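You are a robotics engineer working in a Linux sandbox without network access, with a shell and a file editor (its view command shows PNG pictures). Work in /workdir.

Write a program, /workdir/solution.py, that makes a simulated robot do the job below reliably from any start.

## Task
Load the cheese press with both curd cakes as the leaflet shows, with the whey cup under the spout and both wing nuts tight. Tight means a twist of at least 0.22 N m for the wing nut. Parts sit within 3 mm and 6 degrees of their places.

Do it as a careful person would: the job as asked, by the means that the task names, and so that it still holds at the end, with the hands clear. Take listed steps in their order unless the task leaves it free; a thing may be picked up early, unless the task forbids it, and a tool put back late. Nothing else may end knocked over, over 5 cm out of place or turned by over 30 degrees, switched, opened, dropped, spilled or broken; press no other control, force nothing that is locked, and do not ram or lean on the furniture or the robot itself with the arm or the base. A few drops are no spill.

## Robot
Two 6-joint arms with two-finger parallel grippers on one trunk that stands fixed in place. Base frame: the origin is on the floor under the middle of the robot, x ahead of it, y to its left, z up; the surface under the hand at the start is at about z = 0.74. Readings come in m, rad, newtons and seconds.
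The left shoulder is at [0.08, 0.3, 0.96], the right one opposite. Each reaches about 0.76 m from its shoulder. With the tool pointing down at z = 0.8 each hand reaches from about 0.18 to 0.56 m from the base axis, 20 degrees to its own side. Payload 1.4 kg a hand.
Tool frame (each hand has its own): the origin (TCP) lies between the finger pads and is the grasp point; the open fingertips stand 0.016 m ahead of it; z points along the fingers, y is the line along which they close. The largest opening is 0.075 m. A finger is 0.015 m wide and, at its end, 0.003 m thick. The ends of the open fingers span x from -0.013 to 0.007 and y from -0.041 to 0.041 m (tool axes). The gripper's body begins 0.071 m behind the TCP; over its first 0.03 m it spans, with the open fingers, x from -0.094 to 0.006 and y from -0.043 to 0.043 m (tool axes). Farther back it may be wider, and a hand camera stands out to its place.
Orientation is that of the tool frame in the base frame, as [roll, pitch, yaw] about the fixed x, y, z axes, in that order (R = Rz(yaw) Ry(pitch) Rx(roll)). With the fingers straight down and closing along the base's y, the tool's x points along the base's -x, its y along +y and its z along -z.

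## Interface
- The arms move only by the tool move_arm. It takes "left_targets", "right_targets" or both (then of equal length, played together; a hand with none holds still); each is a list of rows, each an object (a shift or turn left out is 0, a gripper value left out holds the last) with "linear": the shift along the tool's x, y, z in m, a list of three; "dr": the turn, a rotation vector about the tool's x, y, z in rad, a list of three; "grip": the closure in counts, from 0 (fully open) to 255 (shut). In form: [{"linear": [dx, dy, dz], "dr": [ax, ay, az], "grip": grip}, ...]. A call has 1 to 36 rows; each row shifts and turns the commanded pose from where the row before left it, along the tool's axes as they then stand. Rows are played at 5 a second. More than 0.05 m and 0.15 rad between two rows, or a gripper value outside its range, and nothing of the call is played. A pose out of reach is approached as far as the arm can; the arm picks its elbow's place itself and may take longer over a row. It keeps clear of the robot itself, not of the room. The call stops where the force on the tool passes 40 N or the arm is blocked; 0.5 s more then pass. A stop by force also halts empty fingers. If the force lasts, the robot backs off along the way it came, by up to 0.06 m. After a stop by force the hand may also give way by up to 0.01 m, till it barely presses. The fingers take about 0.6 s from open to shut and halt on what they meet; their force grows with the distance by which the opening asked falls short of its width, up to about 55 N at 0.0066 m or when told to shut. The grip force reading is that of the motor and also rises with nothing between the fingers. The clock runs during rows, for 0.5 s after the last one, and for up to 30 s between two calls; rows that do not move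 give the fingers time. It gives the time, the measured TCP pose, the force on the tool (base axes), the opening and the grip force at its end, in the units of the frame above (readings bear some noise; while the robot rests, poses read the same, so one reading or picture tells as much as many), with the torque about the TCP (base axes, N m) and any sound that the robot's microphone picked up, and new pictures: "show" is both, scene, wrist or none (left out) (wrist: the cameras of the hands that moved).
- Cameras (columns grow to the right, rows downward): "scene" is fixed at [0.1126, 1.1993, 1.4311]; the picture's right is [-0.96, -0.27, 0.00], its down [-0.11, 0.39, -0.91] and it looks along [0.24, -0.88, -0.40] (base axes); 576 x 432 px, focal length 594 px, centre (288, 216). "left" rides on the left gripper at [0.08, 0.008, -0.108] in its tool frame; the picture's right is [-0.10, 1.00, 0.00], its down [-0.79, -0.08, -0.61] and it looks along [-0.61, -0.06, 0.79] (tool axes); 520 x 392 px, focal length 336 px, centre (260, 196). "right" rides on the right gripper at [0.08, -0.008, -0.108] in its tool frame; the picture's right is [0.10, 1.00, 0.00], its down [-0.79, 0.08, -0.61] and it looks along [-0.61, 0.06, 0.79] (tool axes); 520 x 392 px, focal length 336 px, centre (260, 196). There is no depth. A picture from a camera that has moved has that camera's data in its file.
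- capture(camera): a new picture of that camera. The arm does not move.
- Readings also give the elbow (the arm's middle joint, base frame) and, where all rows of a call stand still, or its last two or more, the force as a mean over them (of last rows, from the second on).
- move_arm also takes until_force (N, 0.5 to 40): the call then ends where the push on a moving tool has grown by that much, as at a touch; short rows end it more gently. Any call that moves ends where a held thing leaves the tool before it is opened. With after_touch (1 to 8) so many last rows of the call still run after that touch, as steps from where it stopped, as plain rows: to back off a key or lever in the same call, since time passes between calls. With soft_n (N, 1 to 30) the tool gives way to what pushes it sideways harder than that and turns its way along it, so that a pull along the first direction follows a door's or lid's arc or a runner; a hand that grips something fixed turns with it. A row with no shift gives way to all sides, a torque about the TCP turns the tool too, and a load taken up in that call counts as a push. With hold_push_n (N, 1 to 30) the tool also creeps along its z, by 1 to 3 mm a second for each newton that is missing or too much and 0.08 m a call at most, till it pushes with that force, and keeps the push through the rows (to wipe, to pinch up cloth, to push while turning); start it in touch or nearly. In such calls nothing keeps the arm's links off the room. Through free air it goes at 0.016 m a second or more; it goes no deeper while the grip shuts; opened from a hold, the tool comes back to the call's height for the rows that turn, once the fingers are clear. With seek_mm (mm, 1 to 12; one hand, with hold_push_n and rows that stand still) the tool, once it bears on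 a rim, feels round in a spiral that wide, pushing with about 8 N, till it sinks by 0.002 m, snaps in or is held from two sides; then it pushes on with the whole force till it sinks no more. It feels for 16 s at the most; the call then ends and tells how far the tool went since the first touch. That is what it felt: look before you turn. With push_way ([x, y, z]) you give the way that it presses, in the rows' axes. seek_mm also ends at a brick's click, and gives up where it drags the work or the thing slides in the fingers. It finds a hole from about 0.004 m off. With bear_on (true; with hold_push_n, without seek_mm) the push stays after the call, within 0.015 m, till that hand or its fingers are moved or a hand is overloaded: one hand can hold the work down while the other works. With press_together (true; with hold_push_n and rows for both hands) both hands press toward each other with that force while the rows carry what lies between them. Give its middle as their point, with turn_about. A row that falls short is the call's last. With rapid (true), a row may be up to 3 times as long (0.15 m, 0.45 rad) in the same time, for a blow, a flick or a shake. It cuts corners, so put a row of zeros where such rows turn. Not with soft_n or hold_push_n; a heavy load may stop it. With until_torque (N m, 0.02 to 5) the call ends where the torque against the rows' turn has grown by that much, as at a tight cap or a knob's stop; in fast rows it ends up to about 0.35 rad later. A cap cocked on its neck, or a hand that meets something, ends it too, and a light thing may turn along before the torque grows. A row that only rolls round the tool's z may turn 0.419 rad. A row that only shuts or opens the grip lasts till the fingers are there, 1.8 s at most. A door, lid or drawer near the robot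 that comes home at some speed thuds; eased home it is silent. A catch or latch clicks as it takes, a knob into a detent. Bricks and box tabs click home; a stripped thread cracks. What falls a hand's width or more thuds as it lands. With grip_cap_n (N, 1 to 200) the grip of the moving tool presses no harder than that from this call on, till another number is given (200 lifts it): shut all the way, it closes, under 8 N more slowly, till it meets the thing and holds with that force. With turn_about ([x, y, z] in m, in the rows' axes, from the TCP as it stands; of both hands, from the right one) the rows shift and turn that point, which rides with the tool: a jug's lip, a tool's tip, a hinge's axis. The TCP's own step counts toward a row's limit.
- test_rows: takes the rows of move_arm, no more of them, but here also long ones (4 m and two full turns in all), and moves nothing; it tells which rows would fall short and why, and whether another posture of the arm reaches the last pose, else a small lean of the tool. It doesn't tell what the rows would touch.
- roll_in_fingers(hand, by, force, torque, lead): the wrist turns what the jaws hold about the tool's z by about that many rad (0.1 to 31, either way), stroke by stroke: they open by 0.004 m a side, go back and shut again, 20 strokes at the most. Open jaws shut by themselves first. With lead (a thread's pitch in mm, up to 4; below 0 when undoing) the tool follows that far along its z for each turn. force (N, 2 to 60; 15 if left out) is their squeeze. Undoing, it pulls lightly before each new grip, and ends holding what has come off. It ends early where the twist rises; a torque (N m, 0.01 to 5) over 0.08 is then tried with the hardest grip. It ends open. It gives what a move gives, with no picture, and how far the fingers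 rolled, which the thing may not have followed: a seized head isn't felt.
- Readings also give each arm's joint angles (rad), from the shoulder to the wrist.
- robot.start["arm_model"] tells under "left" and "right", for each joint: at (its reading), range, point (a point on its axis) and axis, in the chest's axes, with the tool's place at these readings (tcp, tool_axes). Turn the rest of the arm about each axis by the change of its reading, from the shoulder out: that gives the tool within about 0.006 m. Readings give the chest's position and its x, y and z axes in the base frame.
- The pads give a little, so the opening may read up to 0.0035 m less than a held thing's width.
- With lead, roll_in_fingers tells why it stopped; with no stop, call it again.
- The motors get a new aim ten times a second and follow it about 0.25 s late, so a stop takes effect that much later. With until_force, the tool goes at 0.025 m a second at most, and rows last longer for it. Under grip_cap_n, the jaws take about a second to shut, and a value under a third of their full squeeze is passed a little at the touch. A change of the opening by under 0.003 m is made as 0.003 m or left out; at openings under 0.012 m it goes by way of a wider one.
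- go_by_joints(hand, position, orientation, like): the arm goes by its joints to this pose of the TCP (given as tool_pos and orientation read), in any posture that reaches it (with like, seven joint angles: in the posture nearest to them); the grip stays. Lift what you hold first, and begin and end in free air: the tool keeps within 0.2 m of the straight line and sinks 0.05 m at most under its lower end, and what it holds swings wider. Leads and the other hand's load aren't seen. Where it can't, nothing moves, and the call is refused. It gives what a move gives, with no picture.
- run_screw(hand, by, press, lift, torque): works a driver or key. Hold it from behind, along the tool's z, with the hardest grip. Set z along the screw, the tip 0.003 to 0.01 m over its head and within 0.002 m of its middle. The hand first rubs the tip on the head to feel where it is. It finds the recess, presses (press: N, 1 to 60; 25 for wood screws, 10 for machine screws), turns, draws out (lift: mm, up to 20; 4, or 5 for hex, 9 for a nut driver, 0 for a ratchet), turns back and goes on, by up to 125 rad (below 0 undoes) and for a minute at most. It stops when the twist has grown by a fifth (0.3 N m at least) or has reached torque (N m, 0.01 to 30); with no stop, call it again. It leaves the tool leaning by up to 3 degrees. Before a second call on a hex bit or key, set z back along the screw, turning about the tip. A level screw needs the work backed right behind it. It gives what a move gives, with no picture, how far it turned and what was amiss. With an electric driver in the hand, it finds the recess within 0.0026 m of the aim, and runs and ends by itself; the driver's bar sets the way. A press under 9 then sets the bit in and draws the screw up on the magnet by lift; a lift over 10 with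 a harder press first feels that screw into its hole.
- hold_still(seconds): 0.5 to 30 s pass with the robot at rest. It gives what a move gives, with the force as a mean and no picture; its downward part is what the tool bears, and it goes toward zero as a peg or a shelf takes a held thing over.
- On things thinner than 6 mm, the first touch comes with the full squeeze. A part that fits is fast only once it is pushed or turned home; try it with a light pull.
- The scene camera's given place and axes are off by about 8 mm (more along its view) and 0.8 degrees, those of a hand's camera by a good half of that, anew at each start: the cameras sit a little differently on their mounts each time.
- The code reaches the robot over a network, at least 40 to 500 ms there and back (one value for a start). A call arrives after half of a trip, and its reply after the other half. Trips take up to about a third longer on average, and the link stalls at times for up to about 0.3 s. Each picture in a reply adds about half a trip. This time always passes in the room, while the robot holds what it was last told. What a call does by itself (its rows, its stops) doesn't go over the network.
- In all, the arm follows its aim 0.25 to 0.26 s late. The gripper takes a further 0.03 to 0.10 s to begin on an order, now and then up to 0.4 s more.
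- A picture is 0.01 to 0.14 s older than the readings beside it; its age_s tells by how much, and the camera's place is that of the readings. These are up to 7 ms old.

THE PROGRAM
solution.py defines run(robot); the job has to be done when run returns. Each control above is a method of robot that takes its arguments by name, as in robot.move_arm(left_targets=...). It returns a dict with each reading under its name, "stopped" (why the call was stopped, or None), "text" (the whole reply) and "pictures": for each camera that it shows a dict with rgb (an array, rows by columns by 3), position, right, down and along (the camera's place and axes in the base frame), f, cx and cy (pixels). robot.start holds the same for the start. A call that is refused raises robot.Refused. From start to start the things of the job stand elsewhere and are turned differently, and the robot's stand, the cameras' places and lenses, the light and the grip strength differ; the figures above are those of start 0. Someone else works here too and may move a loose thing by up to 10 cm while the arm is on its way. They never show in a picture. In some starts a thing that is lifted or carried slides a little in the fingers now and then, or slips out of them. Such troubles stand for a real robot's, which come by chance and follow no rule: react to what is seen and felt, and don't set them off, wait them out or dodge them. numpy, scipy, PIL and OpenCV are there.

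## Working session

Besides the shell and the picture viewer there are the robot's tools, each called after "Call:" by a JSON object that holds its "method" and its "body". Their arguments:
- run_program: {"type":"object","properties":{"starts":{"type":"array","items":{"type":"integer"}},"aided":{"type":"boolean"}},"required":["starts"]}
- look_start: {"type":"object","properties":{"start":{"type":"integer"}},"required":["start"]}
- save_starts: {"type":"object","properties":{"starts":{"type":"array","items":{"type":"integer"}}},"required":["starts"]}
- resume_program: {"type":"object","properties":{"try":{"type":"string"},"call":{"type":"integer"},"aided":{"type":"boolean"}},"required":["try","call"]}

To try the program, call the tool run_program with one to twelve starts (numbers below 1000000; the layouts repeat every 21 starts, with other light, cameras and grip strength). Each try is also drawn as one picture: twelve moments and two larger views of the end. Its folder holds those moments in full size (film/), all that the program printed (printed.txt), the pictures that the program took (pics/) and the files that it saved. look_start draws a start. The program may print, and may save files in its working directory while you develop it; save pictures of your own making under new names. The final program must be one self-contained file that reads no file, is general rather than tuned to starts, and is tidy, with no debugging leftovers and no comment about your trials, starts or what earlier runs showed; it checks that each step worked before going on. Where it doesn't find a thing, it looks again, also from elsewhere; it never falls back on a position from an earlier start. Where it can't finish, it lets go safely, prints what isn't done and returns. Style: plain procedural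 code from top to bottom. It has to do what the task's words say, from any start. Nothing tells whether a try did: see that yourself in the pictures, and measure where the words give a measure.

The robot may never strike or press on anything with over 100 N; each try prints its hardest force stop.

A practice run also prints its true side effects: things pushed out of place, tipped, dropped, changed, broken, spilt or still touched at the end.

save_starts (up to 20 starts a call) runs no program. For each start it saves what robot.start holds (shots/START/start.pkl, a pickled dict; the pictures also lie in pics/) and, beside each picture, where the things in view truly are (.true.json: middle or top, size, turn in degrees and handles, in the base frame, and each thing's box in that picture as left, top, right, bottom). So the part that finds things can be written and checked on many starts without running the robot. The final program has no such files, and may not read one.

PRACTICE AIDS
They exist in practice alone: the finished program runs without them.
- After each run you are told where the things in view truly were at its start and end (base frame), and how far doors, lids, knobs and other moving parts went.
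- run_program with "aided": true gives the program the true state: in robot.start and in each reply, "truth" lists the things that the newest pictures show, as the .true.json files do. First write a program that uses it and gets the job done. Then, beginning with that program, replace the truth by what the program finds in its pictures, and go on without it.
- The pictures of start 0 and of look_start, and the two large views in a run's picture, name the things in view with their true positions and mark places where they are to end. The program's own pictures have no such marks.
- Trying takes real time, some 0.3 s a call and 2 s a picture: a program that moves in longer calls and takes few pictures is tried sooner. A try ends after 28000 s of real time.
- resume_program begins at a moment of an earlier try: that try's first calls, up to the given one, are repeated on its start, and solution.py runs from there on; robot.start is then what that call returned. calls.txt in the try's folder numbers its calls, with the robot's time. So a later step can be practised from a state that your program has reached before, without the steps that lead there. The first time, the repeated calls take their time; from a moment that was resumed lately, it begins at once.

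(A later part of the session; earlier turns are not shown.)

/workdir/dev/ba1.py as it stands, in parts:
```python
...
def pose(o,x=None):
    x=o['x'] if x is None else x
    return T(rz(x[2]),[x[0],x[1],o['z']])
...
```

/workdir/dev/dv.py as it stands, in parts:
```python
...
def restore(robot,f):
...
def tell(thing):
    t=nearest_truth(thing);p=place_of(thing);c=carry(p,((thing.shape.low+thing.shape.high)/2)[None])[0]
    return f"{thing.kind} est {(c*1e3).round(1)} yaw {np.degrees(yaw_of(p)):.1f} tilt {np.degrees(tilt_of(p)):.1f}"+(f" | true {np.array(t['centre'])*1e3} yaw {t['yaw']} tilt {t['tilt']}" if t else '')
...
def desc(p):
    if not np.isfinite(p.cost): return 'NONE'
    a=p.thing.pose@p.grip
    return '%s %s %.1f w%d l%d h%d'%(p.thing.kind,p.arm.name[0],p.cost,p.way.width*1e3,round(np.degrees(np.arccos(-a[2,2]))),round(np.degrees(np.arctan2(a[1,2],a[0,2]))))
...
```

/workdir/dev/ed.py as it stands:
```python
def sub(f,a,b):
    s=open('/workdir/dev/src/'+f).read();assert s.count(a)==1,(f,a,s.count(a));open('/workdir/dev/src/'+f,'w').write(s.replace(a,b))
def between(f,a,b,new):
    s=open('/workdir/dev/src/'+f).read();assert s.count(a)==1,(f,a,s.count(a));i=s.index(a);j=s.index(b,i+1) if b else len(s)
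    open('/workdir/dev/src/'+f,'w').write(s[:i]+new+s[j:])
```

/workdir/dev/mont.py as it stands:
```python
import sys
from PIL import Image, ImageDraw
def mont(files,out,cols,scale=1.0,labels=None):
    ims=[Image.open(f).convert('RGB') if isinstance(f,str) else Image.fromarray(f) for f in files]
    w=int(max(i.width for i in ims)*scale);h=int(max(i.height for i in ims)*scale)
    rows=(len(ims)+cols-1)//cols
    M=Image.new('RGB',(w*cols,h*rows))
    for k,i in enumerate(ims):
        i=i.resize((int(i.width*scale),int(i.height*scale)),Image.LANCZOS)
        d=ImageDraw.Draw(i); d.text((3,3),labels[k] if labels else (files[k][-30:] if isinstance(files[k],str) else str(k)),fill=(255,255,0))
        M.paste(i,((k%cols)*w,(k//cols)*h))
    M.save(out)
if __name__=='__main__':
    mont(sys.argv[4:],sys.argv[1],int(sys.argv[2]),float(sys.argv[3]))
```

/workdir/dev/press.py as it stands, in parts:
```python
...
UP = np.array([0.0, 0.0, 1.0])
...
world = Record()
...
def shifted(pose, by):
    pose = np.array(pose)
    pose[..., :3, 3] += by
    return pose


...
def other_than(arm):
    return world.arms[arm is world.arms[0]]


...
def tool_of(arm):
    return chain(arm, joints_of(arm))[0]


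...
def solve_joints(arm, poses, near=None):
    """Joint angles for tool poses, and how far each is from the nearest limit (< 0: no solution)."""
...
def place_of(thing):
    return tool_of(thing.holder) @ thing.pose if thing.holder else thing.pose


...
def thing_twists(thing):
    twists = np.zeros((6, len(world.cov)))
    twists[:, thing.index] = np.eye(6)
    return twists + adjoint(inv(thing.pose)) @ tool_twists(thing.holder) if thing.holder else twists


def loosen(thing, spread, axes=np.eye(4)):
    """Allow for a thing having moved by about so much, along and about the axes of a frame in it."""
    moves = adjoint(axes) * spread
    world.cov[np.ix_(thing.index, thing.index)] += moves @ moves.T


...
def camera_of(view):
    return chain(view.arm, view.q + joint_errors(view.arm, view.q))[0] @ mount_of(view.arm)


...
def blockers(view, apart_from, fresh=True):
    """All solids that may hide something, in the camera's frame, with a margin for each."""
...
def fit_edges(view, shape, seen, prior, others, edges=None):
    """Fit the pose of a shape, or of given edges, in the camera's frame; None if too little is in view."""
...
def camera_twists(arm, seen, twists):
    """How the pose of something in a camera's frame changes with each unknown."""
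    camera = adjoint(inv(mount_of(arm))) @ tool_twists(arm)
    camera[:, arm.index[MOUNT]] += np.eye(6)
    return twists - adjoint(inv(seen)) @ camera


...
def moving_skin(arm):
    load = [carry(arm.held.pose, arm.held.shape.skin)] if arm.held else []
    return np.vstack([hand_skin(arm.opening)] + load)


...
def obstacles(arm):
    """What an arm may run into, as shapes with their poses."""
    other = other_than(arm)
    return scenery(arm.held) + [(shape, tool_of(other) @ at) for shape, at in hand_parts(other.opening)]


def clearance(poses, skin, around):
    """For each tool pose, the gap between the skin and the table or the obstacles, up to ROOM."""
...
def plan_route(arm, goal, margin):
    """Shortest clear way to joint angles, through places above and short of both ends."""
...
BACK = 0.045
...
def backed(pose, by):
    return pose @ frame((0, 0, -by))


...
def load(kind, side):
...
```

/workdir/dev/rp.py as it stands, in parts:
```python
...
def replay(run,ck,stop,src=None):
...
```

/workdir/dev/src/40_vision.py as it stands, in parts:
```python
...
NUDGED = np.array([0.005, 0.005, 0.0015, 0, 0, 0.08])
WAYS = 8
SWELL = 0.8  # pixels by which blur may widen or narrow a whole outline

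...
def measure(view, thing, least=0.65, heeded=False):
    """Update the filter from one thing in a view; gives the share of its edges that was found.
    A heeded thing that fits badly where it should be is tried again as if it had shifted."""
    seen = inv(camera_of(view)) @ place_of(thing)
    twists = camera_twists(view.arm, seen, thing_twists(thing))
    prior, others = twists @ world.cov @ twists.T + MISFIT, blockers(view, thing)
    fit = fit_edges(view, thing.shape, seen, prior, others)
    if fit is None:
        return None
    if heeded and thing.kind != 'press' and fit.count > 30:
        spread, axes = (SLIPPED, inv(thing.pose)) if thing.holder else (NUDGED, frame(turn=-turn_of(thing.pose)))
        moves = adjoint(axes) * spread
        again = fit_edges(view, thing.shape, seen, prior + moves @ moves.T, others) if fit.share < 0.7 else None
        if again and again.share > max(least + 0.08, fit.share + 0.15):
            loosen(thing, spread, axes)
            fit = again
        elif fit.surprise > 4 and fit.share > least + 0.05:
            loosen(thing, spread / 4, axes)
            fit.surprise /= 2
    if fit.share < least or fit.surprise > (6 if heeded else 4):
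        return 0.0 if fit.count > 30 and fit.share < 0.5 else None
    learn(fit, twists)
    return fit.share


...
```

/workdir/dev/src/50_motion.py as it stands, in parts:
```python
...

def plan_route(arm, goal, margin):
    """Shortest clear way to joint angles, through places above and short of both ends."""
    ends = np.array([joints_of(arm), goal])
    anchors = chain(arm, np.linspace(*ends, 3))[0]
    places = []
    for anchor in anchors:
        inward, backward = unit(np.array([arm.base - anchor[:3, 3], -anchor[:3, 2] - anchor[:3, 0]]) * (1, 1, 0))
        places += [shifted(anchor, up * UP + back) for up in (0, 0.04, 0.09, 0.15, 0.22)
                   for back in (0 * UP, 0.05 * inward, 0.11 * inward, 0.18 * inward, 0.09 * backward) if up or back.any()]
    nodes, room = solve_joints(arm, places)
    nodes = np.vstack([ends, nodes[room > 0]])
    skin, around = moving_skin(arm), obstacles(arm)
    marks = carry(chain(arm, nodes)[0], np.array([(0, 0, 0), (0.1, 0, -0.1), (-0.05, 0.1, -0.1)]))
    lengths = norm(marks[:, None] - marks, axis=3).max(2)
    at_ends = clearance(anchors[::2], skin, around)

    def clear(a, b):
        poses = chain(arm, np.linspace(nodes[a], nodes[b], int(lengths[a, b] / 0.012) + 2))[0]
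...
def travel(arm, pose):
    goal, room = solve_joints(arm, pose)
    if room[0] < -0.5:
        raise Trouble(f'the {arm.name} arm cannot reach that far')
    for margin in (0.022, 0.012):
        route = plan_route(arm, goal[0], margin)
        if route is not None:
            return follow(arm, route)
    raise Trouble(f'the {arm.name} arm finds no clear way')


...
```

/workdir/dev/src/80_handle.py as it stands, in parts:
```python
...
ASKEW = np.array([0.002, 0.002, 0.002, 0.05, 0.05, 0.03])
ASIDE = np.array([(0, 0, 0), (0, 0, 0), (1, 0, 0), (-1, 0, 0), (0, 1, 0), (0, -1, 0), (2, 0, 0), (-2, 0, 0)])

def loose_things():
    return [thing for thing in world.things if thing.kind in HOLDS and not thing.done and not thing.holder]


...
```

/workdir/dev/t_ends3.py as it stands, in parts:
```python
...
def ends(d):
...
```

```bash
cd /workdir; python3 dev/mont.py dev/m.png 2 0.8 runs/037_start110/ov/0342_r.jpg runs/037_start110/ov/0343_l.jpg runs/037_start110/ov/0345_r.jpg runs/037_start110/ov/0346_l.jpg; sed -n '330,400p' runs/037_start110/trace.txt | grep -E "look l|settle" | sed 's/look l.*bar est/l/' | cut -c1-140
```

```text
[535 t=968 w=1270]  l [ 545.8   -0.4 1017.9] yaw 89.7 tilt 2.4 | true [ 536.   -1. 1017.] yaw 89.0 tilt 3
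[540 t=980 w=1284]  l [547.9  -0.7 975. ] yaw 90.2 tilt 1.5 | true [538.  -2. 975.] yaw 90.0 tilt 2
[544 t=989 w=1292]  settle False 4 calls [0.1 0.1 3.1] [-5. -0. -6.]
[546 t=989 w=1296]  l [546.9  -1.1 967.4] yaw 89.7 tilt 2.3 | true [537.  -2. 967.] yaw 89.0 tilt 2
[548 t=995 w=1300]  settle True 2 calls [-0.1  0.3 -0.5] [ 1. -7. -4.]
[550 t=995 w=1306]  l [547.1  -0.5 962.9] yaw 89.9 tilt 1.9 | true [537.  -1. 963.] yaw 90.0 tilt 2
[553 t=999 w=1313]  l [547.1  -0.5 960.2] yaw 90.0 tilt 1.5 | true [537.  -1. 960.] yaw 90.0 tilt 2
[556 t=1002 w=1320]  l [547.2  -0.4 968.4] yaw 90.0 tilt 1.6 | true [537.  -1. 968.] yaw 90.0 tilt 2
[560 t=1011 w=1327]  settle True 4 calls [ 0.4 -0.3 -1.2] [ 4.  9. -8.]
[562 t=1011 w=1332]  l [547.3  -1.5 961.7] yaw 89.6 tilt 1.8 | true [537.  -2. 962.] yaw 90.0 tilt 2
[564 t=1017 w=1336]  settle True 2 calls [-0.4 -0.  -0.6] [ 1.  5. -3.]
[566 t=1017 w=1340]  l [547.3  -0.7 963.2] yaw 90.0 tilt 2.0 | true [537.  -2. 963.] yaw 90.0 tilt 2
[569 t=1021 w=1347]  l [547.4  -0.9 960.8] yaw 90.0 tilt 1.7 | true [537.  -2. 961.] yaw 90.0 tilt 2
[572 t=1024 w=1354]  l [547.3  -0.9 970.3] yaw 90.0 tilt 1.9 | true [537.  -2. 970.] yaw 90.0 tilt 2
[576 t=1033 w=1361]  settle True 4 calls [-0.1 -0.4  1. ] [ 1. -1. -0.]
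[578 t=1033 w=1366]  l [548.2  -1.  963.5] yaw 90.2 tilt 1.8 | true [538.  -2. 963.] yaw 90.0 tilt 2
[581 t=1037 w=1372]  l [548.4  -0.9 961. ] yaw 90.2 tilt 1.7 | true [538.  -2. 961.] yaw 90.0 tilt 2
[584 t=1041 w=1379]  l [548.2  -0.9 970.9] yaw 90.2 tilt 2.1 | true [538.  -2. 970.] yaw 90.0 tilt 2
[588 t=1050 w=1386]  settle True 4 calls [ 0.4 -0.3  0. ] [ -2.   4. -12.]
[590 t=1050 w=1389]  l [546.   -1.1 963.1] yaw 89.5 tilt 2.0 | true [536.  -2. 963.] yaw 89.0 tilt 2
[594 t=1059 w=1396]  settle True 4 calls [ 0.3 -0.2  0.3] [-0. 15. -4.]
[596 t=1059 w=1400]  l [546.7  -2.8 964.5] yaw 89.6 tilt 2.1 | true [537.  -2. 964.] yaw 90.0 tilt 2
[600 t=1068 w=1408]  settle True 4 calls [-0.4  0.5 -1.3] [ 1. 12. -1.]
[602 t=1068 w=1412]  l [546.7  -0.6 962.4] yaw 90.3 tilt 2.1 | true [537.   0. 962.] yaw 90.0 tilt 2
[605 t=1072 w=1418]  l [546.9  -0.9 961.1] yaw 90.3 tilt 2.0 | true [537.   0. 961.] yaw 90.0 tilt 2
[608 t=1076 w=1423]  l [546.7  -0.4 972.7] yaw 90.3 tilt 2.3 | true [537.   0. 972.] yaw 90.0 tilt 2
[611 t=1083 w=1429]  settle True 3 calls [0.1 0.  1. ] [-3. -7. -4.]
[613 t=1083 w=1433]  l [547.2  -0.3 965.3] yaw 89.9 tilt 2.2 | true [537.   1. 965.] yaw 90.0 tilt 2
[616 t=1087 w=1439]  l [547.3  -0.2 957.1] yaw 90.0 tilt 1.6 | true [537.   1. 957.] yaw 90.0 tilt 2
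[619 t=1094 w=1445]  settle True 3 calls [ 0.1  0.4 -2. ] [ 6. 12.  2.]
[621 t=1094 w=1448]  l [547.8   0.3 955.7] yaw 90.3 tilt 1.8 | true [538.   1. 955.] yaw 90.0 tilt 2
[624 t=1099 w=1454]  l [549.1  -1.4 956.5] yaw 90.2 tilt 1.0 | true [539.   0. 956.] yaw 90.0 tilt 1
[627 t=1102 w=1460]  l [547.4  -0.8 952.5] yaw 89.9 tilt 2.0 | true [538.   0. 952.] yaw 90.0 tilt 2
[628 t=1106 w=1462]  settle True 1 calls [-0.1  0.1  0. ] [ 3. -6.  1.]
[630 t=1106 w=1465]  l [547.5   0.2 956.6] yaw 90.2 tilt 1.9 | true [538.   1. 956.] yaw 90.0 tilt 2
[633 t=1110 w=1472]  l [548.6  -0.8 953.1] yaw 90.2 tilt 0.3 | true [539.   0. 952.] yaw 90.0 tilt 0
[636 t=1116 w=1479]  l [548.8  -1.3 918. ] yaw 90.1 tilt 0.8 | true [539.   0. 917.] yaw 90.0 tilt 1
[640 t=1122 w=1486]  look l pre0.87 mou0.99 fol1.00 fol1.00 bar0.99 pan0.87 cup1.00
```

View /workdir/dev/m.png

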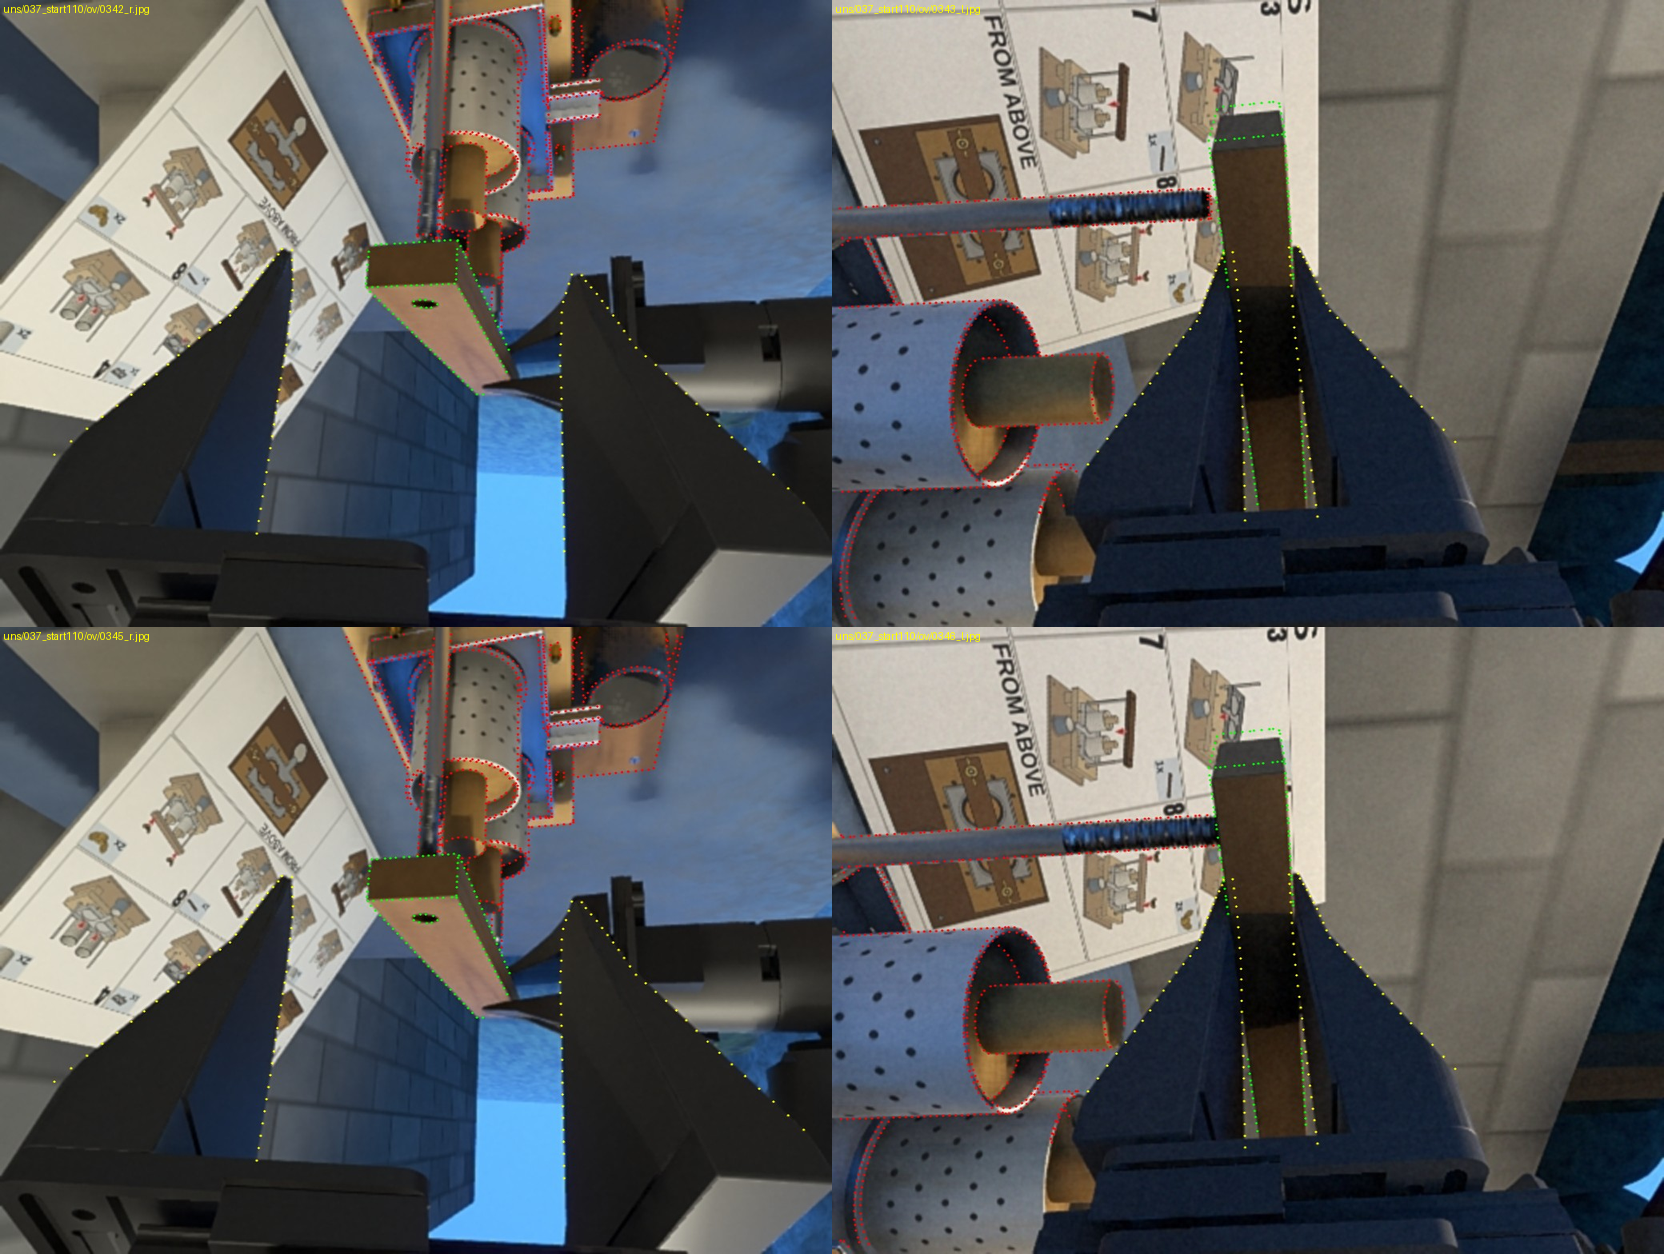

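```bash
cd /workdir/dev; cat > t_len.py <<'E'
from rp import *
import sys
m0=P.measure
def measure(view,thing,least=0.65,heeded=False):
    if heeded and thing.kind=='bar' and not thing.done:
        seen = inv(camera_of(view)) @ place_of(thing)
        twists = camera_twists(view.arm, seen, thing_twists(thing))
        prior, others = twists @ world.cov @ twists.T + MISFIT, blockers(view, thing)
        fit = fit_edges(view, thing.shape, seen, prior, others)
        if fit:
            o=[]
            for s in (0.004,0.012):
                a=fit_edges(view, thing.shape, seen, prior+np.diag([s*s,0,0,0,0,0]), others)
                o.append('%+.2f %+.1f'%(a.share-fit.share,(a.x[0]-fit.x[0])*1e3) if a else '-')
            print('  ',world.robot.n,view.arm.name[0],'held' if thing.holder else 'free','%.2f'%fit.share,o)
    return m0(view,thing,least,heeded)
P.measure=measure
for run,n in [a.split(':') for a in sys.argv[1:]]:
    print(run)
    d=pickle.load(open(f'/workdir/runs/{run}/ck_08.pkl','rb'))
    replay(run,8,d['calls']+int(n))
E
timeout 550 python3 t_len.py 037_start110:62 037_start109:14 037_start107:60 037_start46:60 2>&1 | cut -c1-150
```

```text
037_start110
   289 r free 1.00 ['-0.00 -0.6', '-0.00 -0.7']
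   291 r free 0.98 ['+0.02 +0.6', '+0.02 +0.7']
   293 r free 0.99 ['-0.02 +0.1', '-0.02 +0.1']
   298 r held 0.92 ['+0.08 +0.7', '+0.07 +0.7']
   300 r held 0.94 ['+0.01 +0.1', '+0.01 +0.1']
   303 l held 0.83 ['+0.15 -2.3', '+0.15 -2.3']
   306 r held 0.94 ['-0.00 +0.1', '-0.00 +0.1']
   307 l held 0.78 ['+0.20 -2.0', '+0.21 -2.0']
   314 r held 0.98 ['+0.01 -0.4', '+0.01 -0.4']
   315 l held 0.73 ['+0.21 -2.0', '+0.22 -2.0']
   319 r held 1.00 ['-0.01 -1.7', '-0.03 -2.2']
   320 l held 0.77 ['+0.19 -2.0', '+0.19 -2.0']
   325 r held 0.98 ['-0.00 -0.2', '+0.00 -0.2']
   326 l held 0.76 ['+0.21 -2.0', '+0.18 -2.0']
   331 r held 0.99 ['-0.00 -0.3', '-0.00 -0.3']
   332 l held 0.77 ['+0.18 -2.0', '+0.18 -2.0']
   334 r held 0.98 ['+0.00 +0.4', '+0.00 +0.4']
   335 l held 0.79 ['+0.17 -2.0', '+0.17 -2.0']
   337 r held 0.98 ['+0.01 -0.1', '+0.01 -0.2']
   338 l held 0.81 ['+0.15 -2.0', '+0.15 -2.0']
   342 r held 1.00 ['+0.00 +0.8', '-0.02 +0.9']
   343 l held 0.74 ['+0.21 -2.0', '+0.21 -2.0']
   345 r held 0.99 ['+0.00 +0.0', '-0.00 +0.0']
   346 l held 0.72 ['+0.21 -2.0', '+0.21 -2.0']
   348 r held 1.00 ['-0.01 +0.5', '-0.01 +0.6']
037_start109
   286 r free 1.00 ['+0.00 -0.2', '-0.00 -0.4']
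   288 r free 0.15 ['-0.01 +5.2', '+0.02 +24.9']
Mishap: the bar is not where it was.
   291 r free 0.12 ['+0.02 +0.4', '+0.01 +3.8']
Mishap: the right arm did not get to where it was sent.
diverged at 294: move_arm vs capture
037_start107
   288 r free 1.00 ['+0.00 +0.6', '+0.00 +0.6']
   290 r free 0.88 ['+0.09 +1.1', '+0.10 +1.1']
   292 r free 0.98 ['+0.02 +0.6', '+0.02 +0.6']
   297 r held 0.97 ['+0.00 +0.8', '-0.04 +0.8']
   299 r held 0.99 ['-0.01 +0.1', '-0.01 +0.1']
   302 l held 0.86 ['+0.02 -2.0', '+0.01 -2.0']
   305 r held 0.99 ['-0.00 +0.0', '-0.00 +0.0']
   306 l held 0.80 ['+0.13 -1.8', '+0.13 -1.8']
   311 r held 0.98 ['-0.01 -0.2', '+0.00 -0.2']
   312 l held 0.89 ['+0.04 -0.2', '+0.03 -0.2']
   316 r held 0.98 ['+0.01 +1.4', '+0.01 +1.6']
   317 l held 0.88 ['-0.00 -0.1', '-0.00 -0.1']
   321 r held 0.99 ['+0.00 +0.5', '-0.00 +0.5']
   322 l held 0.84 ['+0.01 -0.2', '+0.01 -0.2']
   324 r held 0.97 ['+0.01 -0.2', '+0.01 -0.2']
   325 l held 0.82 ['+0.03 -0.1', '+0.03 -0.1']
   327 r held 0.98 ['-0.00 -0.1', '+0.00 -0.1']
   328 l held 0.88 ['-0.01 -0.1', '+0.00 -0.1']
   330 r held 0.98 ['-0.01 -0.4', '-0.01 -0.5']
   331 l held 0.87 ['+0.01 -0.1', '+0.01 -0.0']
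   333 r held 0.89 ['+0.06 -1.6', '+0.03 -1.7']
   334 l held 0.87 ['-0.00 -0.0', '-0.00 -0.0']
   337 r free 0.98 ['+0.00 -0.3', '+0.01 -0.4']
   338 l free 0.91 ['+0.00 -0.1', '-0.00 -0.1']
037_start46
   280 r free 1.00 ['+0.00 +0.8', '+0.00 +1.6']
   282 r free 0.90 ['-0.01 -0.2', '-0.01 -0.2']
   284 r free 0.92 ['-0.01 +0.1', '-0.01 +0.1']
   289 r held 0.84 ['+0.12 +0.6', '+0.13 +0.7']
   291 r held 0.76 ['+0.04 +0.3', '+0.04 +0.3']
   294 l held 0.93 ['+0.03 -1.6', '+0.03 -1.6']
   297 r held 0.81 ['-0.01 +0.4', '+0.01 +0.3']
   298 l held 0.64 ['+0.12 -1.6', '+0.12 -1.6']
   303 r held 0.99 ['-0.00 +0.1', '-0.00 +0.1']
   304 l held 0.85 ['+0.01 -0.0', '+0.01 -0.1']
   308 r held 0.96 ['+0.00 +0.6', '+0.02 +0.9']
   309 l held 0.89 ['-0.02 -0.1', '-0.02 -0.1']
   311 r held 0.84 ['-0.01 -0.6', '+0.02 +0.7']
   312 l held 0.86 ['-0.01 -0.1', '-0.02 -0.1']
   317 r held 0.92 ['+0.06 +1.2', '+0.07 +1.2']
   318 l held 0.94 ['-0.03 -0.1', '-0.02 -0.2']
   323 r held 0.94 ['+0.04 +1.0', '+0.04 +1.1']
   324 l held 0.92 ['-0.03 +0.0', '-0.04 +0.0']
   329 r held 0.89 ['+0.09 +1.7', '+0.09 +1.8']
   330 l held 0.97 ['+0.01 -0.0', '+0.01 -0.1']
   332 r held 0.94 ['+0.04 +0.9', '+0.04 +0.9']
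   333 l held 0.96 ['+0.02 -0.1', '+0.02 -0.1']
   337 r held 0.93 ['+0.05 +0.8', '+0.05 +0.9']
```

```bash
cd /workdir/dev; cat > t.py <<'E'
from ed import *
sub('40_vision.py',"""    if heeded and thing.kind != 'press' and fit.count > 30:
        spread, axes""","""    if heeded and thing.kind == 'bar' and not thing.done:
        again = fit_edges(view, thing.shape, seen, prior + np.diag(LENGTHWISE ** 2), others)
        if again and again.share > max(least, fit.share + 0.08):
            loosen(thing, LENGTHWISE)
            fit, prior = again, prior + np.diag(LENGTHWISE ** 2)
    if heeded and thing.kind != 'press' and fit.count > 30:
        spread, axes""")
sub('40_vision.py',"WAYS = 8\n","LENGTHWISE = np.array([0.012, 0, 0, 0, 0, 0])  # only the ends of the bar show that it has slid this way\nWAYS = 8\n")
sub('80_handle.py',"ASIDE = np.array([(0, 0, 0), (0, 0, 0), (1, 0, 0), (-1, 0, 0), (0, 1, 0), (0, -1, 0), (2, 0, 0), (-2, 0, 0)])",
 "ASIDE = np.array([step * axis for step in (0, 1, -1, 2, -2) for axis in np.eye(3)[:2]])")
E
python3 t.py; cd ..; sh dev/build.sh; cd dev; cat > t.py <<'E'
from dv import *
class R: start=pickle.load(open('/workdir/runs/037_start110/log.pkl','rb'))[0][2];Refused=Exception
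restore(R,'/workdir/runs/037_start110/ck_10.pkl')
nut=[t for t in loose_things()][0];print(tell(nut))
arm=world.arms[1]
def fake(plan):
    print('TAKE',desc(plan));arm,thing=plan.arm,plan.thing;arm.opening=plan.way.opening
    grip=thing.pose@plan.grip
    c=np.array([shifted(backed(grip, back), up * UP) for back in (0.10, 0.07, BACK) for up in (0.04, 0.02, 0)])
    print(solve_joints(arm,c)[1],clearance(c,moving_skin(arm),obstacles(arm))*1e3)
    for p in c[[0,4,8]]:
        print([plan_route(arm,solve_joints(arm,p)[0][0],m) is not None for m in (0.022,0.012,0.006)])
    print(tool_of(arm)[:3,3],tool_of(other_than(arm))[:3,3])
    raise SystemExit
P.take=fake
load('nut',1)
E
python3 t.py
```

```text
nut est [ 683.3 -128.9  751.1] yaw -68.7 tilt 0.0 | true [ 672. -128.  751.] yaw -69.0 tilt 0
TAKE nut r 3.2 w44 l40 h21
[0.74 0.78 0.82 0.63 0.66 0.69 0.51 0.54 0.57] [-5.05 -2.72  1.89  2.81  6.43  8.01  2.6  18.09  8.67]
[True, True, True]
[False, False, False]
[False, False, False]
[ 0.52 -0.11  1.  ] [0.51 0.01 1.  ]
```

```bash
cd /workdir/dev; cat > t2.py <<'E'
from ed import *
sub('50_motion.py','''def plan_route(arm, goal, margin):
    """Shortest clear way to joint angles, through places above and short of both ends."""''','''def plan_route(arm, goal, margin, detours=()):
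    """Shortest clear way to joint angles, through places above, short of and beside both ends."""''')
sub('50_motion.py','''        places += [shifted(anchor, up * UP + back) for up in (0, 0.04, 0.09, 0.15, 0.22)
                   for back in (0 * UP, 0.05 * inward, 0.11 * inward, 0.18 * inward, 0.09 * backward) if up or back.any()]
''','''        shifts = [by * inward for by in (0, 0.05, 0.11, 0.18)] + [0.09 * backward] + [by * np.cross(UP, inward) for by in detours]
        places += [shifted(anchor, up * UP + shift) for up in (0, 0.04, 0.09, 0.15, 0.22) for shift in shifts if up or shift.any()]
''')
sub('50_motion.py','''    for margin in (0.022, 0.012):
        route = plan_route(arm, goal[0], margin)
''','''    for margin, detours in ((0.022, ()), (0.012, ()), (0.01, (-0.12, -0.05, 0.05, 0.12))):
        route = plan_route(arm, goal[0], margin, detours)
''')
E
python3 t2.py; cd ..; sh dev/build.sh; cd dev; sed -i 's/print(\[plan_route.*$/t0=time.time();print([plan_route(arm,solve_joints(arm,p)[0][0],*m) is not None for m in ((0.022,),(0.012,),(0.01,(-.12,-.05,.05,.12)))],time.time()-t0)/; s/for p in c\[\[0,4,8\]\]/for p in c[[4,7,8]]/' t.py; sed -i "s/^arm=world.arms\[1\]/for a in world.arms: a.q=solve_joints(a,around_shoulder(a,*REST))[0][0]/" t.py; python3 t.py; cd ..; grep -nE "TROUBLE|PUT|CHECKPOINT|DROP|FOUND|TAKE |RESTING|SETDOWN|CONFIRM|FALLEN|ENDS" runs/037_start105/trace.txt | sed -n '/CHECKPOINT 04/,$p' | cut -c1-230 | head -50
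```

```text
nut est [ 683.3 -128.9  751.1] yaw -68.7 tilt 0.0 | true [ 672. -128.  751.] yaw -69.0 tilt 0
TAKE nut r 3.2 w44 l40 h21
[0.74 0.78 0.82 0.63 0.66 0.69 0.51 0.54 0.57] [-5.05 -2.72  1.89  2.81  6.43  8.01  2.6  18.09  8.67]
[True, True, True] 0.8277781009674072
[False, True, True] 3.736024856567383
[True, True, True] 0.1163179874420166
[ 0.37 -0.31  0.98] [0.37 0.31 0.98]
122:[203 t=392 w=523] CHECKPOINT 04
123:[203 t=392 w=533]  TAKE cake r 1.3 w51 l40 h80 cake est [ 337.1 -183.2  774.5] yaw -0.0 tilt 0.0 | true [ 337. -179.  774.] yaw -101.0 tilt 0
133:[222 t=435 w=570] DROP cake est [ 375.1 -166.8  835.4] yaw -14.9 tilt 60.4 | true [ 376. -164.  835.] yaw -111.0 tilt 61
134:[223 t=437 w=571]  TROUBLE test drop < insist load put
142:[227 t=448 w=585]  FOUND cake est [ 320.  -263.6  774.5] yaw 0.0 tilt 0.0 | true [ 321. -262.  774.] yaw -101.0 tilt 0
143:[227 t=448 w=600]  TAKE cake r 1.3 w51 l45 h100 cake est [376.8 -79.2 762.5] yaw -0.0 tilt 0.0 | true [376. -78. 762.] yaw 21.0 tilt 180
153:[242 t=486 w=634] DROP cake est [471.8  -9.3 927.7] yaw -68.6 tilt 23.1 | true [472.  -7. 927.] yaw -49.0 tilt 157
154:[243 t=487 w=635]  TROUBLE test drop < insist load put
168:[251 t=510 w=766]  FALLEN 3 views [(18, [557, 61, 908], 41), (13, [567, 69, 904], 24), (12, [572, 77, 900], 73), (10, [571, 76, 901], 73)]
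172:[257 t=554 w=803]  CONFIRM False cake est [479.5  -3.9 762.5] yaw -68.5 tilt 0.0 | true [ 321. -262.  774.] yaw -101.0 tilt 0
189:[268 t=605 w=1036]  FALLEN 9 views [(5, [753, 158, 776], 57), (4, [755, 152, 776], 15), (0, [479, -4, 762], 0), (0, [476, 2, 759], 10)]
194:[319 t=736 w=1398]  FALLEN 33 views [(8, [754, 152, 778], 12), (6, [536, 32, 834], 4), (6, [536, 32, 834], 4), (0, [479, -4, 762], 0)]
195:[319 t=736 w=1417]  TROUBLE the cake cannot be found < insist find_again
207:[325 t=781 w=1531]  FALLEN 3 views [(16, [560, 62, 909], 25), (14, [559, 63, 908], 69), (6, [540, -47, 885], 48), (4, [542, -48, 890], 21)]
211:[330 t=823 w=1562]  CONFIRM False cake est [479.5  -3.9 762.5] yaw -68.5 tilt 0.0 | true [ 321. -262.  774.] yaw -101.0 tilt 0
226:[341 t=874 w=1746]  FALLEN 9 views [(5, [758, 150, 778], 5), (5, [758, 150, 778], 6), (0, [479, -4, 762], 0), (0, [476, 2, 759], 10)]
231:[392 t=1003 w=1997]  FALLEN 33 views [(7, [747, 152, 787], 14), (7, [744, 152, 781], 6), (1, [539, 31, 833], 6), (0, [479, -4, 762], 0)]
232:[392 t=1003 w=2009]  TROUBLE the cake cannot be found < insist find_again
244:[398 t=1048 w=2095]  FALLEN 3 views [(17, [559, 63, 909], 25), (16, [562, 66, 907], 25), (6, [541, -48, 884], 49), (5, [538, -50, 886], 47)]
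247:[403 t=1091 w=2123]  CONFIRM False cake est [479.5  -3.9 762.5] yaw -68.5 tilt 0.0 | true [ 321. -262.  774.] yaw -101.0 tilt 0
262:[414 t=1139 w=2268]  FALLEN 9 views [(4, [758, 161, 776], 44), (4, [756, 158, 775], 21), (0, [479, -4, 762], 0), (0, [476, 2, 759], 10)]
267:[465 t=1269 w=2517]  FALLEN 33 views [(6, [749, 150, 776], 16), (4, [747, 155, 774], 14), (0, [479, -4, 762], 0), (0, [476, 2, 759], 10)]
268:[465 t=1269 w=2529]  TROUBLE the cake cannot be found < insist find_again
280:[471 t=1314 w=2615]  FALLEN 3 views [(17, [562, 64, 908], 22), (15, [563, 66, 904], 42), (8, [590, -75, 880], 41), (6, [571, 72, 901], 91)]
283:[476 t=1355 w=2647]  CONFIRM False cake est [479.5  -3.9 762.5] yaw -68.5 tilt 0.0 | true [ 321. -262.  774.] yaw -101.0 tilt 0
298:[487 t=1405 w=2802]  FALLEN 9 views [(6, [756, 148, 779], 7), (4, [751, 151, 777], 18), (1, [530, 44, 875], 55), (0, [479, -4, 762], 0)]
303:[538 t=1534 w=3067]  FALLEN 33 views [(8, [759, 148, 778], 15), (7, [754, 150, 776], 28), (0, [479, -4, 762], 0), (0, [483, -4, 762], 17)]
304:[538 t=1534 w=3081]  TROUBLE the cake cannot be found < insist find_again
316:[544 t=1579 w=3166]  FALLEN 3 views [(18, [562, 64, 906], 25), (16, [561, 63, 907], 22), (10, [592, -82, 877], 42), (8, [593, -76, 877], 42)]
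319:[549 t=1621 w=3206]  CONFIRM False cake est [479.5  -3.9 762.5] yaw -68.5 tilt 0.0 | true [ 321. -262.  774.] yaw -101.0 tilt 0
334:[560 t=1671 w=3373]  FALLEN 9 views [(5, [744, 152, 776], 3), (4, [753, 152, 781], 28), (0, [479, -4, 762], 0), (0, [476, 2, 759], 10)]
339:[611 t=1800 w=3645]  FALLEN 33 views [(7, [753, 152, 782], 9), (7, [753, 150, 781], 14), (0, [479, -4, 762], 0), (0, [476, 2, 759], 10)]
340:[611 t=1800 w=3657]  TROUBLE the cake cannot be found < insist find_again
352:[617 t=1845 w=3750]  FALLEN 3 views [(9, [540, -51, 886], 48), (9, [539, -50, 882], 42), (8, [577, 75, 898], 19), (7, [666, -88, 761], 2)]
367:[627 t=1904 w=3889]  FALLEN 7 views [(9, [558, 54, 913], 54), (8, [567, 72, 903], 62), (0, [479, -4, 762], 0), (0, [540, 36, 833], 0)]
372:[678 t=2034 w=4138]  FALLEN 31 views [(7, [746, 151, 786], 7), (7, [744, 143, 787], 7), (5, [541, 30, 882], 29), (2, [536, 31, 881], 31)]
373:[678 t=2034 w=4151]  TROUBLE the cake cannot be found < insist find_again
```

```bash
cd /workdir; cat dev/src/47_fallen.py; grep -h ENDS runs/037_start*/trace.txt | cut -c1-170
```

```text
# ---------------------------------------------------------------- searching for what has fallen

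TUMBLED = np.array([0.003, 0.003, 0.003, 0.1, 0.1, 0.1])
ON_SIDE = dict(cup=90, mould=90, cake=90, follower=110, nut=125)  # tilts, in degrees
HOLLOW = ('cup', 'mould')
TILE = 44


def attitudes(kind):
    """The ways in which a dropped part may come to rest, with its middle at the origin."""
    shape = SHAPES[kind]
    if kind in ON_SIDE:
        tilts = [(angle, 0, 0) for angle in sorted({0, 22, 44, 66, 90, ON_SIDE[kind], 180 * (kind != 'cake')})]
    else:
        tilts = [(0, angle, 0) for angle in (0, 8, 16, 26)]
    yaws = np.linspace(0, 2 * np.pi, int(650 * np.max(shape.high - shape.middle)) + 4, endpoint=False)
    return [upright(0, 0, 0, yaw) @ frame(turn=np.radians(tilt)) @ frame(-shape.middle) for tilt in tilts
            for yaw in (yaws if PATTERNS[kind].period or tilt[0] % 180 else [0])]


def cells_of(points):
    """Indices of the cells of the plan under some points."""
    cells = np.round((points[..., :2] - PLAN[0, 0]) / CELL).astype(int)
    return tuple(np.moveaxis(np.clip(cells, 0, np.subtract(PLAN.shape[:2], 1)), -1, 0))


def relief(apart_from):
    """How high the table, or what stands on it, reaches in each cell of the plan: as it is, and with hollows filled."""
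    heights = np.full(PLAN.shape[:2], TABLE, np.float32)
    for thing in known_things(apart_from):
        points = carry(thing.pose, np.vstack([thing.shape.skin, thing.shape.points]))
        np.maximum.at(heights, cells_of(points), points[:, 2])
    heights[heights > TABLE + ROD_TOP - 0.01] = TABLE
    return [cv2.morphologyEx(heights, cv2.MORPH_CLOSE, cv2.getStructuringElement(cv2.MORPH_ELLIPSE, (size, size)))
            for size in (5, 21)]


def unexplained(view, apart_from):
    """The edges of a view, less clutter and less those of known things, and where the hand leaves it free."""
    known = np.zeros(view.maps.shape[1:], np.uint8)
    for thing in known_things(apart_from):
        seen = inv(camera_of(view)) @ thing.pose
        points, ways = visible_edges(view, thing.shape, seen, blockers(view, thing, False))
        pixels, normals, _ = image_edges(view, seen, points, ways)
        known[(way_index(normals), *np.round(pixels).astype(int).T[::-1])] = 1
    known = [cv2.dilate(layer, np.ones((9, 9))) for layer in known | np.roll(known, 1, 0) | np.roll(known, -1, 0)]
    edges = view.maps[1] / np.float32(255)
    edges = (edges - 0.7 * np.roll(edges, WAYS // 2, 0)) * (1 - np.array(known))
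    free = np.pad(np.ones(view.size[::-1] - 2, np.uint8), 1)
    for shape, at in hand_parts(view.opening)[:3]:
        corners = project(view, carry(inv(mount_of(view.arm)) @ at, shape.skin))
        cv2.fillConvexPoly(free, cv2.convexHull(corners.astype(np.int32)), 0)
    return Record(view=view, from_base=inv(camera_of(view)), free=cv2.erode(free, np.ones((7, 7))),
                  edges=np.array([cv2.GaussianBlur(cv2.dilate(layer, np.ones((3, 3))), (0, 0), 1.3) for layer in edges]))


def pixels_at(scan, points):
    """Rows and columns at which points of the base frame show."""
    pixels = np.clip(np.round(project(scan.view, carry(scan.from_base, points))), 0, scan.view.size - 1)
    return tuple(np.moveaxis(pixels.astype(int), -1, 0)[::-1])


def match_tile(cells, heights, filled, attitude, thing, scans):
    """Drop a thing in one attitude on some cells; gives the pose that the pictures bear out best."""
    skin = carry(attitude, thing.shape.skin[::len(thing.shape.skin) // 150 + 1])
    level = (heights[cells_of(cells[:, None] + skin[:, :2])] - skin[:, 2]).max(1)
    places = np.vstack([np.c_[cells, level - sunk][level - sunk + skin[:, 2].min() > TABLE - 0.001]
                        for sunk in (0, 0.006, 0.012)])
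    middle, matched, tinted, count = shifted(attitude, np.median(places, axis=0)), 0, 0, 25
    for scan in scans:
        points, ways = visible_edges(scan.view, thing.shape, scan.from_base @ middle, [], whole=True)
        points, ways = [a[np.linspace(0, len(a) - 1, 48).astype(int)] for a in (points, ways)]
        way = way_index(image_edges(scan.view, scan.from_base @ middle, points, ways)[1])
        outer, inner = [places[:, None] + size * carry(attitude, points) for size in (1, 0.6)]
        at = pixels_at(scan, outer)
        shown = scan.free[at] * (outer[..., 2] > filled[cells_of(outer)] - 0.003)
        matched += (scan.edges[(way, *at)] * shown).sum(1)
        tinted += (scan.view.colours[PATTERNS[thing.kind].colour][pixels_at(scan, inner)] / 255 * shown).sum(1)
        count = count + shown.sum(1)
    score = matched / count * (0.3 + tinted / count)
    return score.max(), shifted(attitude, places[score.argmax()])


def within_reach(points):
    return cdist(points[:, :2], [arm.base[:2] for arm in world.arms]).min(1) < 0.65


def gap_to_others(thing, pose):
    points = carry(pose, thing.shape.skin)
    return min(distance(other.shape, carry(inv(other.pose), points)).min() for other in known_things(thing))


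def can_rest(thing, pose):
    """Whether a thing could stay in a pose within reach: against others, or else flat on the table."""
    gap, height = gap_to_others(thing, pose), carry(pose, thing.shape.skin)[:, 2].min() - TABLE
    flat = np.abs(np.degrees(tilt_of(pose)) - (0, 90, ON_SIDE.get(thing.kind, 0), 180)).min() < 12 and height < 0.007
    return min(gap, height) > -0.007 and (flat or gap < 0.005) and within_reach(pose[None, :3, 3])[0]


def weigh_pose(views, thing, pose):
    """Fit one pose to the nearest views; its evidence is how many more edges match than would by chance."""
    views = sorted(views, key=lambda view: norm(camera_of(view)[:3, 3] - pose[:3, 3]))
    for spread in (TUMBLED, TUMBLED / 2):
        prior, evidence, used = np.diag(np.square(spread)), 0, 0
        for view in views:
            seen = inv(camera_of(view)) @ pose
            fit = used < 4 and fit_edges(view, thing.shape, seen, prior + 16 * MISFIT, blockers(view, thing, False))
            if fit:
                evidence, used = evidence + fit.count * (fit.share - 0.48), used + 1
            if fit and fit.share > 0.45:
                gain = prior @ inv(np.eye(6) + fit.info @ (prior + 16 * MISFIT))
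                prior, pose = prior - gain @ fit.info @ prior, pose @ frame(*(gain @ fit.pull).reshape(2, 3))
    return Record(evidence=evidence if evidence < 0 or can_rest(thing, pose) else evidence / 3, pose=pose)


def search_fallen(views, thing, likely):
    """Poses for a thing that may lie anyhow on the table, on other things or at some likely places; the best first."""
    (heights, filled), scans, found = relief(thing), [unexplained(view, thing) for view in views], []
    for i, j in np.ndindex(PLAN.shape[0] // TILE + 1, PLAN.shape[1] // TILE + 1):
        cells = PLAN[i * TILE:(i + 1) * TILE:2, j * TILE:(j + 1) * TILE:2].reshape(-1, 2)
        cells = cells[within_reach(cells)]
        points = np.c_[cells, filled[cells_of(cells)] + 0.01]
        worth = [scan.free[pixels_at(scan, points)] @ np.clip(1.4 - 2 * norm(carry(scan.from_base, points), axis=1), 0, 1)
                 for scan in scans]
        best = [scans[k] for k in np.argsort(worth)[::-1][:3] if worth[k] > 40]
        if best:
            matches = [match_tile(cells, heights, filled, attitude, thing, best) for attitude in attitudes(thing.kind)]
            found += sorted(matches, key=lambda match: -match[0])[:16]
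    starts = likely + [pose for _, pose in sorted(found, key=lambda match: -match[0])[:48]]
    places, random = [Record(evidence=0, pose=thing.pose)], np.random.default_rng(0)
    middle = frame(thing.shape.middle)
    for _ in range(4):
        places = sorted(places + [weigh_pose(views, thing, pose) for pose in starts], key=lambda place: -place.evidence)
        starts = [place.pose @ middle @ frame(*random.normal(0, TUMBLED * (1, 1, 1, 2, 2, 2)).reshape(2, 3)) @ inv(middle)
                  for place in places[:4] * 4]
    return places


def end_votes(view, thing):
    """Votes on whether a hollow part is the way round it is thought to be, from the end that faces the camera.
    Its floor is evenly shaded, unless a shadow crosses it; its mouth never is."""
    seen, (radius, _, top) = inv(camera_of(view)) @ thing.pose, thing.shape.high
    eye = inv(seen)[:3, 3]
    mouth = eye[2] > top / 2
    rings = np.array([carry(seen, circle(0, 0, size, top * mouth)) for size in (radius - 0.0023, 0.3 * radius)])
    shown = in_picture(view, project(view, rings), 3).all(0)
    for shape, at, margin in blockers(view, thing):
        shown &= ~covered(shape, carry(inv(at), rings[0]), inv(at)[:3, 3], margin)
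    if shown.sum() < 20 or abs(unit(eye - top * mouth * UP)[2]) < 0.4:
        return []
    edge, middle = np.log(10 + cv2.remap(view.image, project(view, rings[:, shown]).astype(np.float32), None, cv2.INTER_LINEAR))
    return [mouth] if np.median(norm(edge - middle, axis=1)) > 0.1 else [not mouth] * 2


def search_fingers(view, thing):
    """Find a held thing that has swivelled between the pads."""
    arm, spread = thing.holder, np.r_[0.003, 0.003, 0.003, 0.06, 0.06, 0.06]
    poses = [frame(PAD, (0, angle, 0)) @ frame(-PAD) @ thing.pose for angle in np.arange(-1.65, 1.7, 0.15)]
    fits = [fit_edges(view, thing.shape, inv(mount_of(arm)) @ pose, np.diag(spread ** 2), blockers(view, thing))
            for pose in poses]
    best = max(filter(None, fits), key=lambda fit: fit.count * (fit.share - 0.48), default=None)
    if best and best.share > 0.6:
        reset_thing(thing, mount_of(arm) @ best.pose, spread / 2, arm)
        measure(view, thing, 0.5)


[68 t=140 w=219]  ENDS [np.True_] cup est [617.5 395.8 762. ] yaw -0.1 tilt 0.0 | true [616. 398. 762.] yaw -41.0 tilt 0
[70 t=143 w=223]  ENDS [np.True_] cup est [617.6 395.9 762. ] yaw 0.0 tilt 0.0 | true [616. 398. 762.] yaw -41.0 tilt 0
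[168 t=339 w=495]  ENDS [np.True_] mould est [326.2  31.4 774.9] yaw -29.3 tilt 0.0 | true [335.  33. 775.] yaw -104.0 tilt 0
[170 t=342 w=499]  ENDS [np.True_] mould est [326.   31.5 775.1] yaw -29.3 tilt 0.0 | true [335.  33. 775.] yaw -104.0 tilt 0
[119 t=266 w=510]  ENDS [np.True_] mould est [333.4 106.6 770.2] yaw 171.0 tilt 89.6 | true [339. 107. 770.] yaw 170.0 tilt 90
[121 t=269 w=513]  ENDS [np.True_] mould est [333.4 106.5 770.3] yaw 171.0 tilt 89.6 | true [339. 107. 770.] yaw 170.0 tilt 90
[162 t=343 w=559]  ENDS [np.True_] mould est [332.9 165.9 769.4] yaw -110.8 tilt 89.5 | true [331. 168. 770.] yaw -110.0 tilt 90
[164 t=346 w=563]  ENDS [np.True_] mould est [332.8 165.9 769.6] yaw -110.8 tilt 89.6 | true [331. 168. 770.] yaw -110.0 tilt 90
[78 t=201 w=329]  ENDS [np.False_] cup est [506.  205.2 764.4] yaw 30.0 tilt 87.6 | true [515. 205. 764.] yaw -153.0 tilt 92
[80 t=205 w=333]  ENDS [np.False_] cup est [506.  205.2 764.2] yaw 30.0 tilt 87.7 | true [515. 205. 764.] yaw -153.0 tilt 92
[98 t=280 w=491]  ENDS [np.True_] cup est [504.6 207.6 768.4] yaw -148.2 tilt 88.9 | true [515. 205. 764.] yaw -153.0 tilt 92
[100 t=283 w=495]  ENDS [np.True_] cup est [505.  206.6 766.7] yaw -148.0 tilt 89.1 | true [515. 205. 764.] yaw -153.0 tilt 92
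[118 t=358 w=643]  ENDS [np.True_] cup est [504.7 207.6 768.1] yaw -148.2 tilt 88.7 | true [515. 205. 764.] yaw -153.0 tilt 92
[120 t=361 w=647]  ENDS [np.True_] cup est [505.2 206.3 766. ] yaw -148.1 tilt 88.9 | true [515. 205. 764.] yaw -153.0 tilt 92
[209 t=661 w=1255]  ENDS [np.False_] cup est [505.1 205.8 765. ] yaw 30.9 tilt 89.6 | true [515. 205. 764.] yaw -153.0 tilt 92
[211 t=665 w=1259]  ENDS [np.False_] cup est [505.1 205.8 764.9] yaw 30.9 tilt 89.7 | true [515. 205. 764.] yaw -153.0 tilt 92
[229 t=739 w=1393]  ENDS [np.False_] cup est [503.8 208.5 767.6] yaw 31.9 tilt 87.6 | true [515. 205. 764.] yaw -153.0 tilt 92
[231 t=743 w=1396]  ENDS [np.False_] cup est [504.6 206.9 765.3] yaw 31.9 tilt 87.7 | true [515. 205. 764.] yaw -153.0 tilt 92
[251 t=820 w=1503]  ENDS [np.True_] cup est [504.2 207.6 767.9] yaw -148.5 tilt 88.6 | true [515. 205. 764.] yaw -153.0 tilt 92
[253 t=823 w=1507]  ENDS [np.True_] cup est [504.7 206.3 765.8] yaw -148.4 tilt 88.9 | true [515. 205. 764.] yaw -153.0 tilt 92
[271 t=898 w=1618]  ENDS [np.False_] cup est [503.7 208.1 765.9] yaw 32.4 tilt 89.3 | true [515. 205. 764.] yaw -153.0 tilt 92
[273 t=901 w=1620]  ENDS [np.False_] cup est [504.  207.6 765.1] yaw 32.2 tilt 89.3 | true [515. 205. 764.] yaw -153.0 tilt 92
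```

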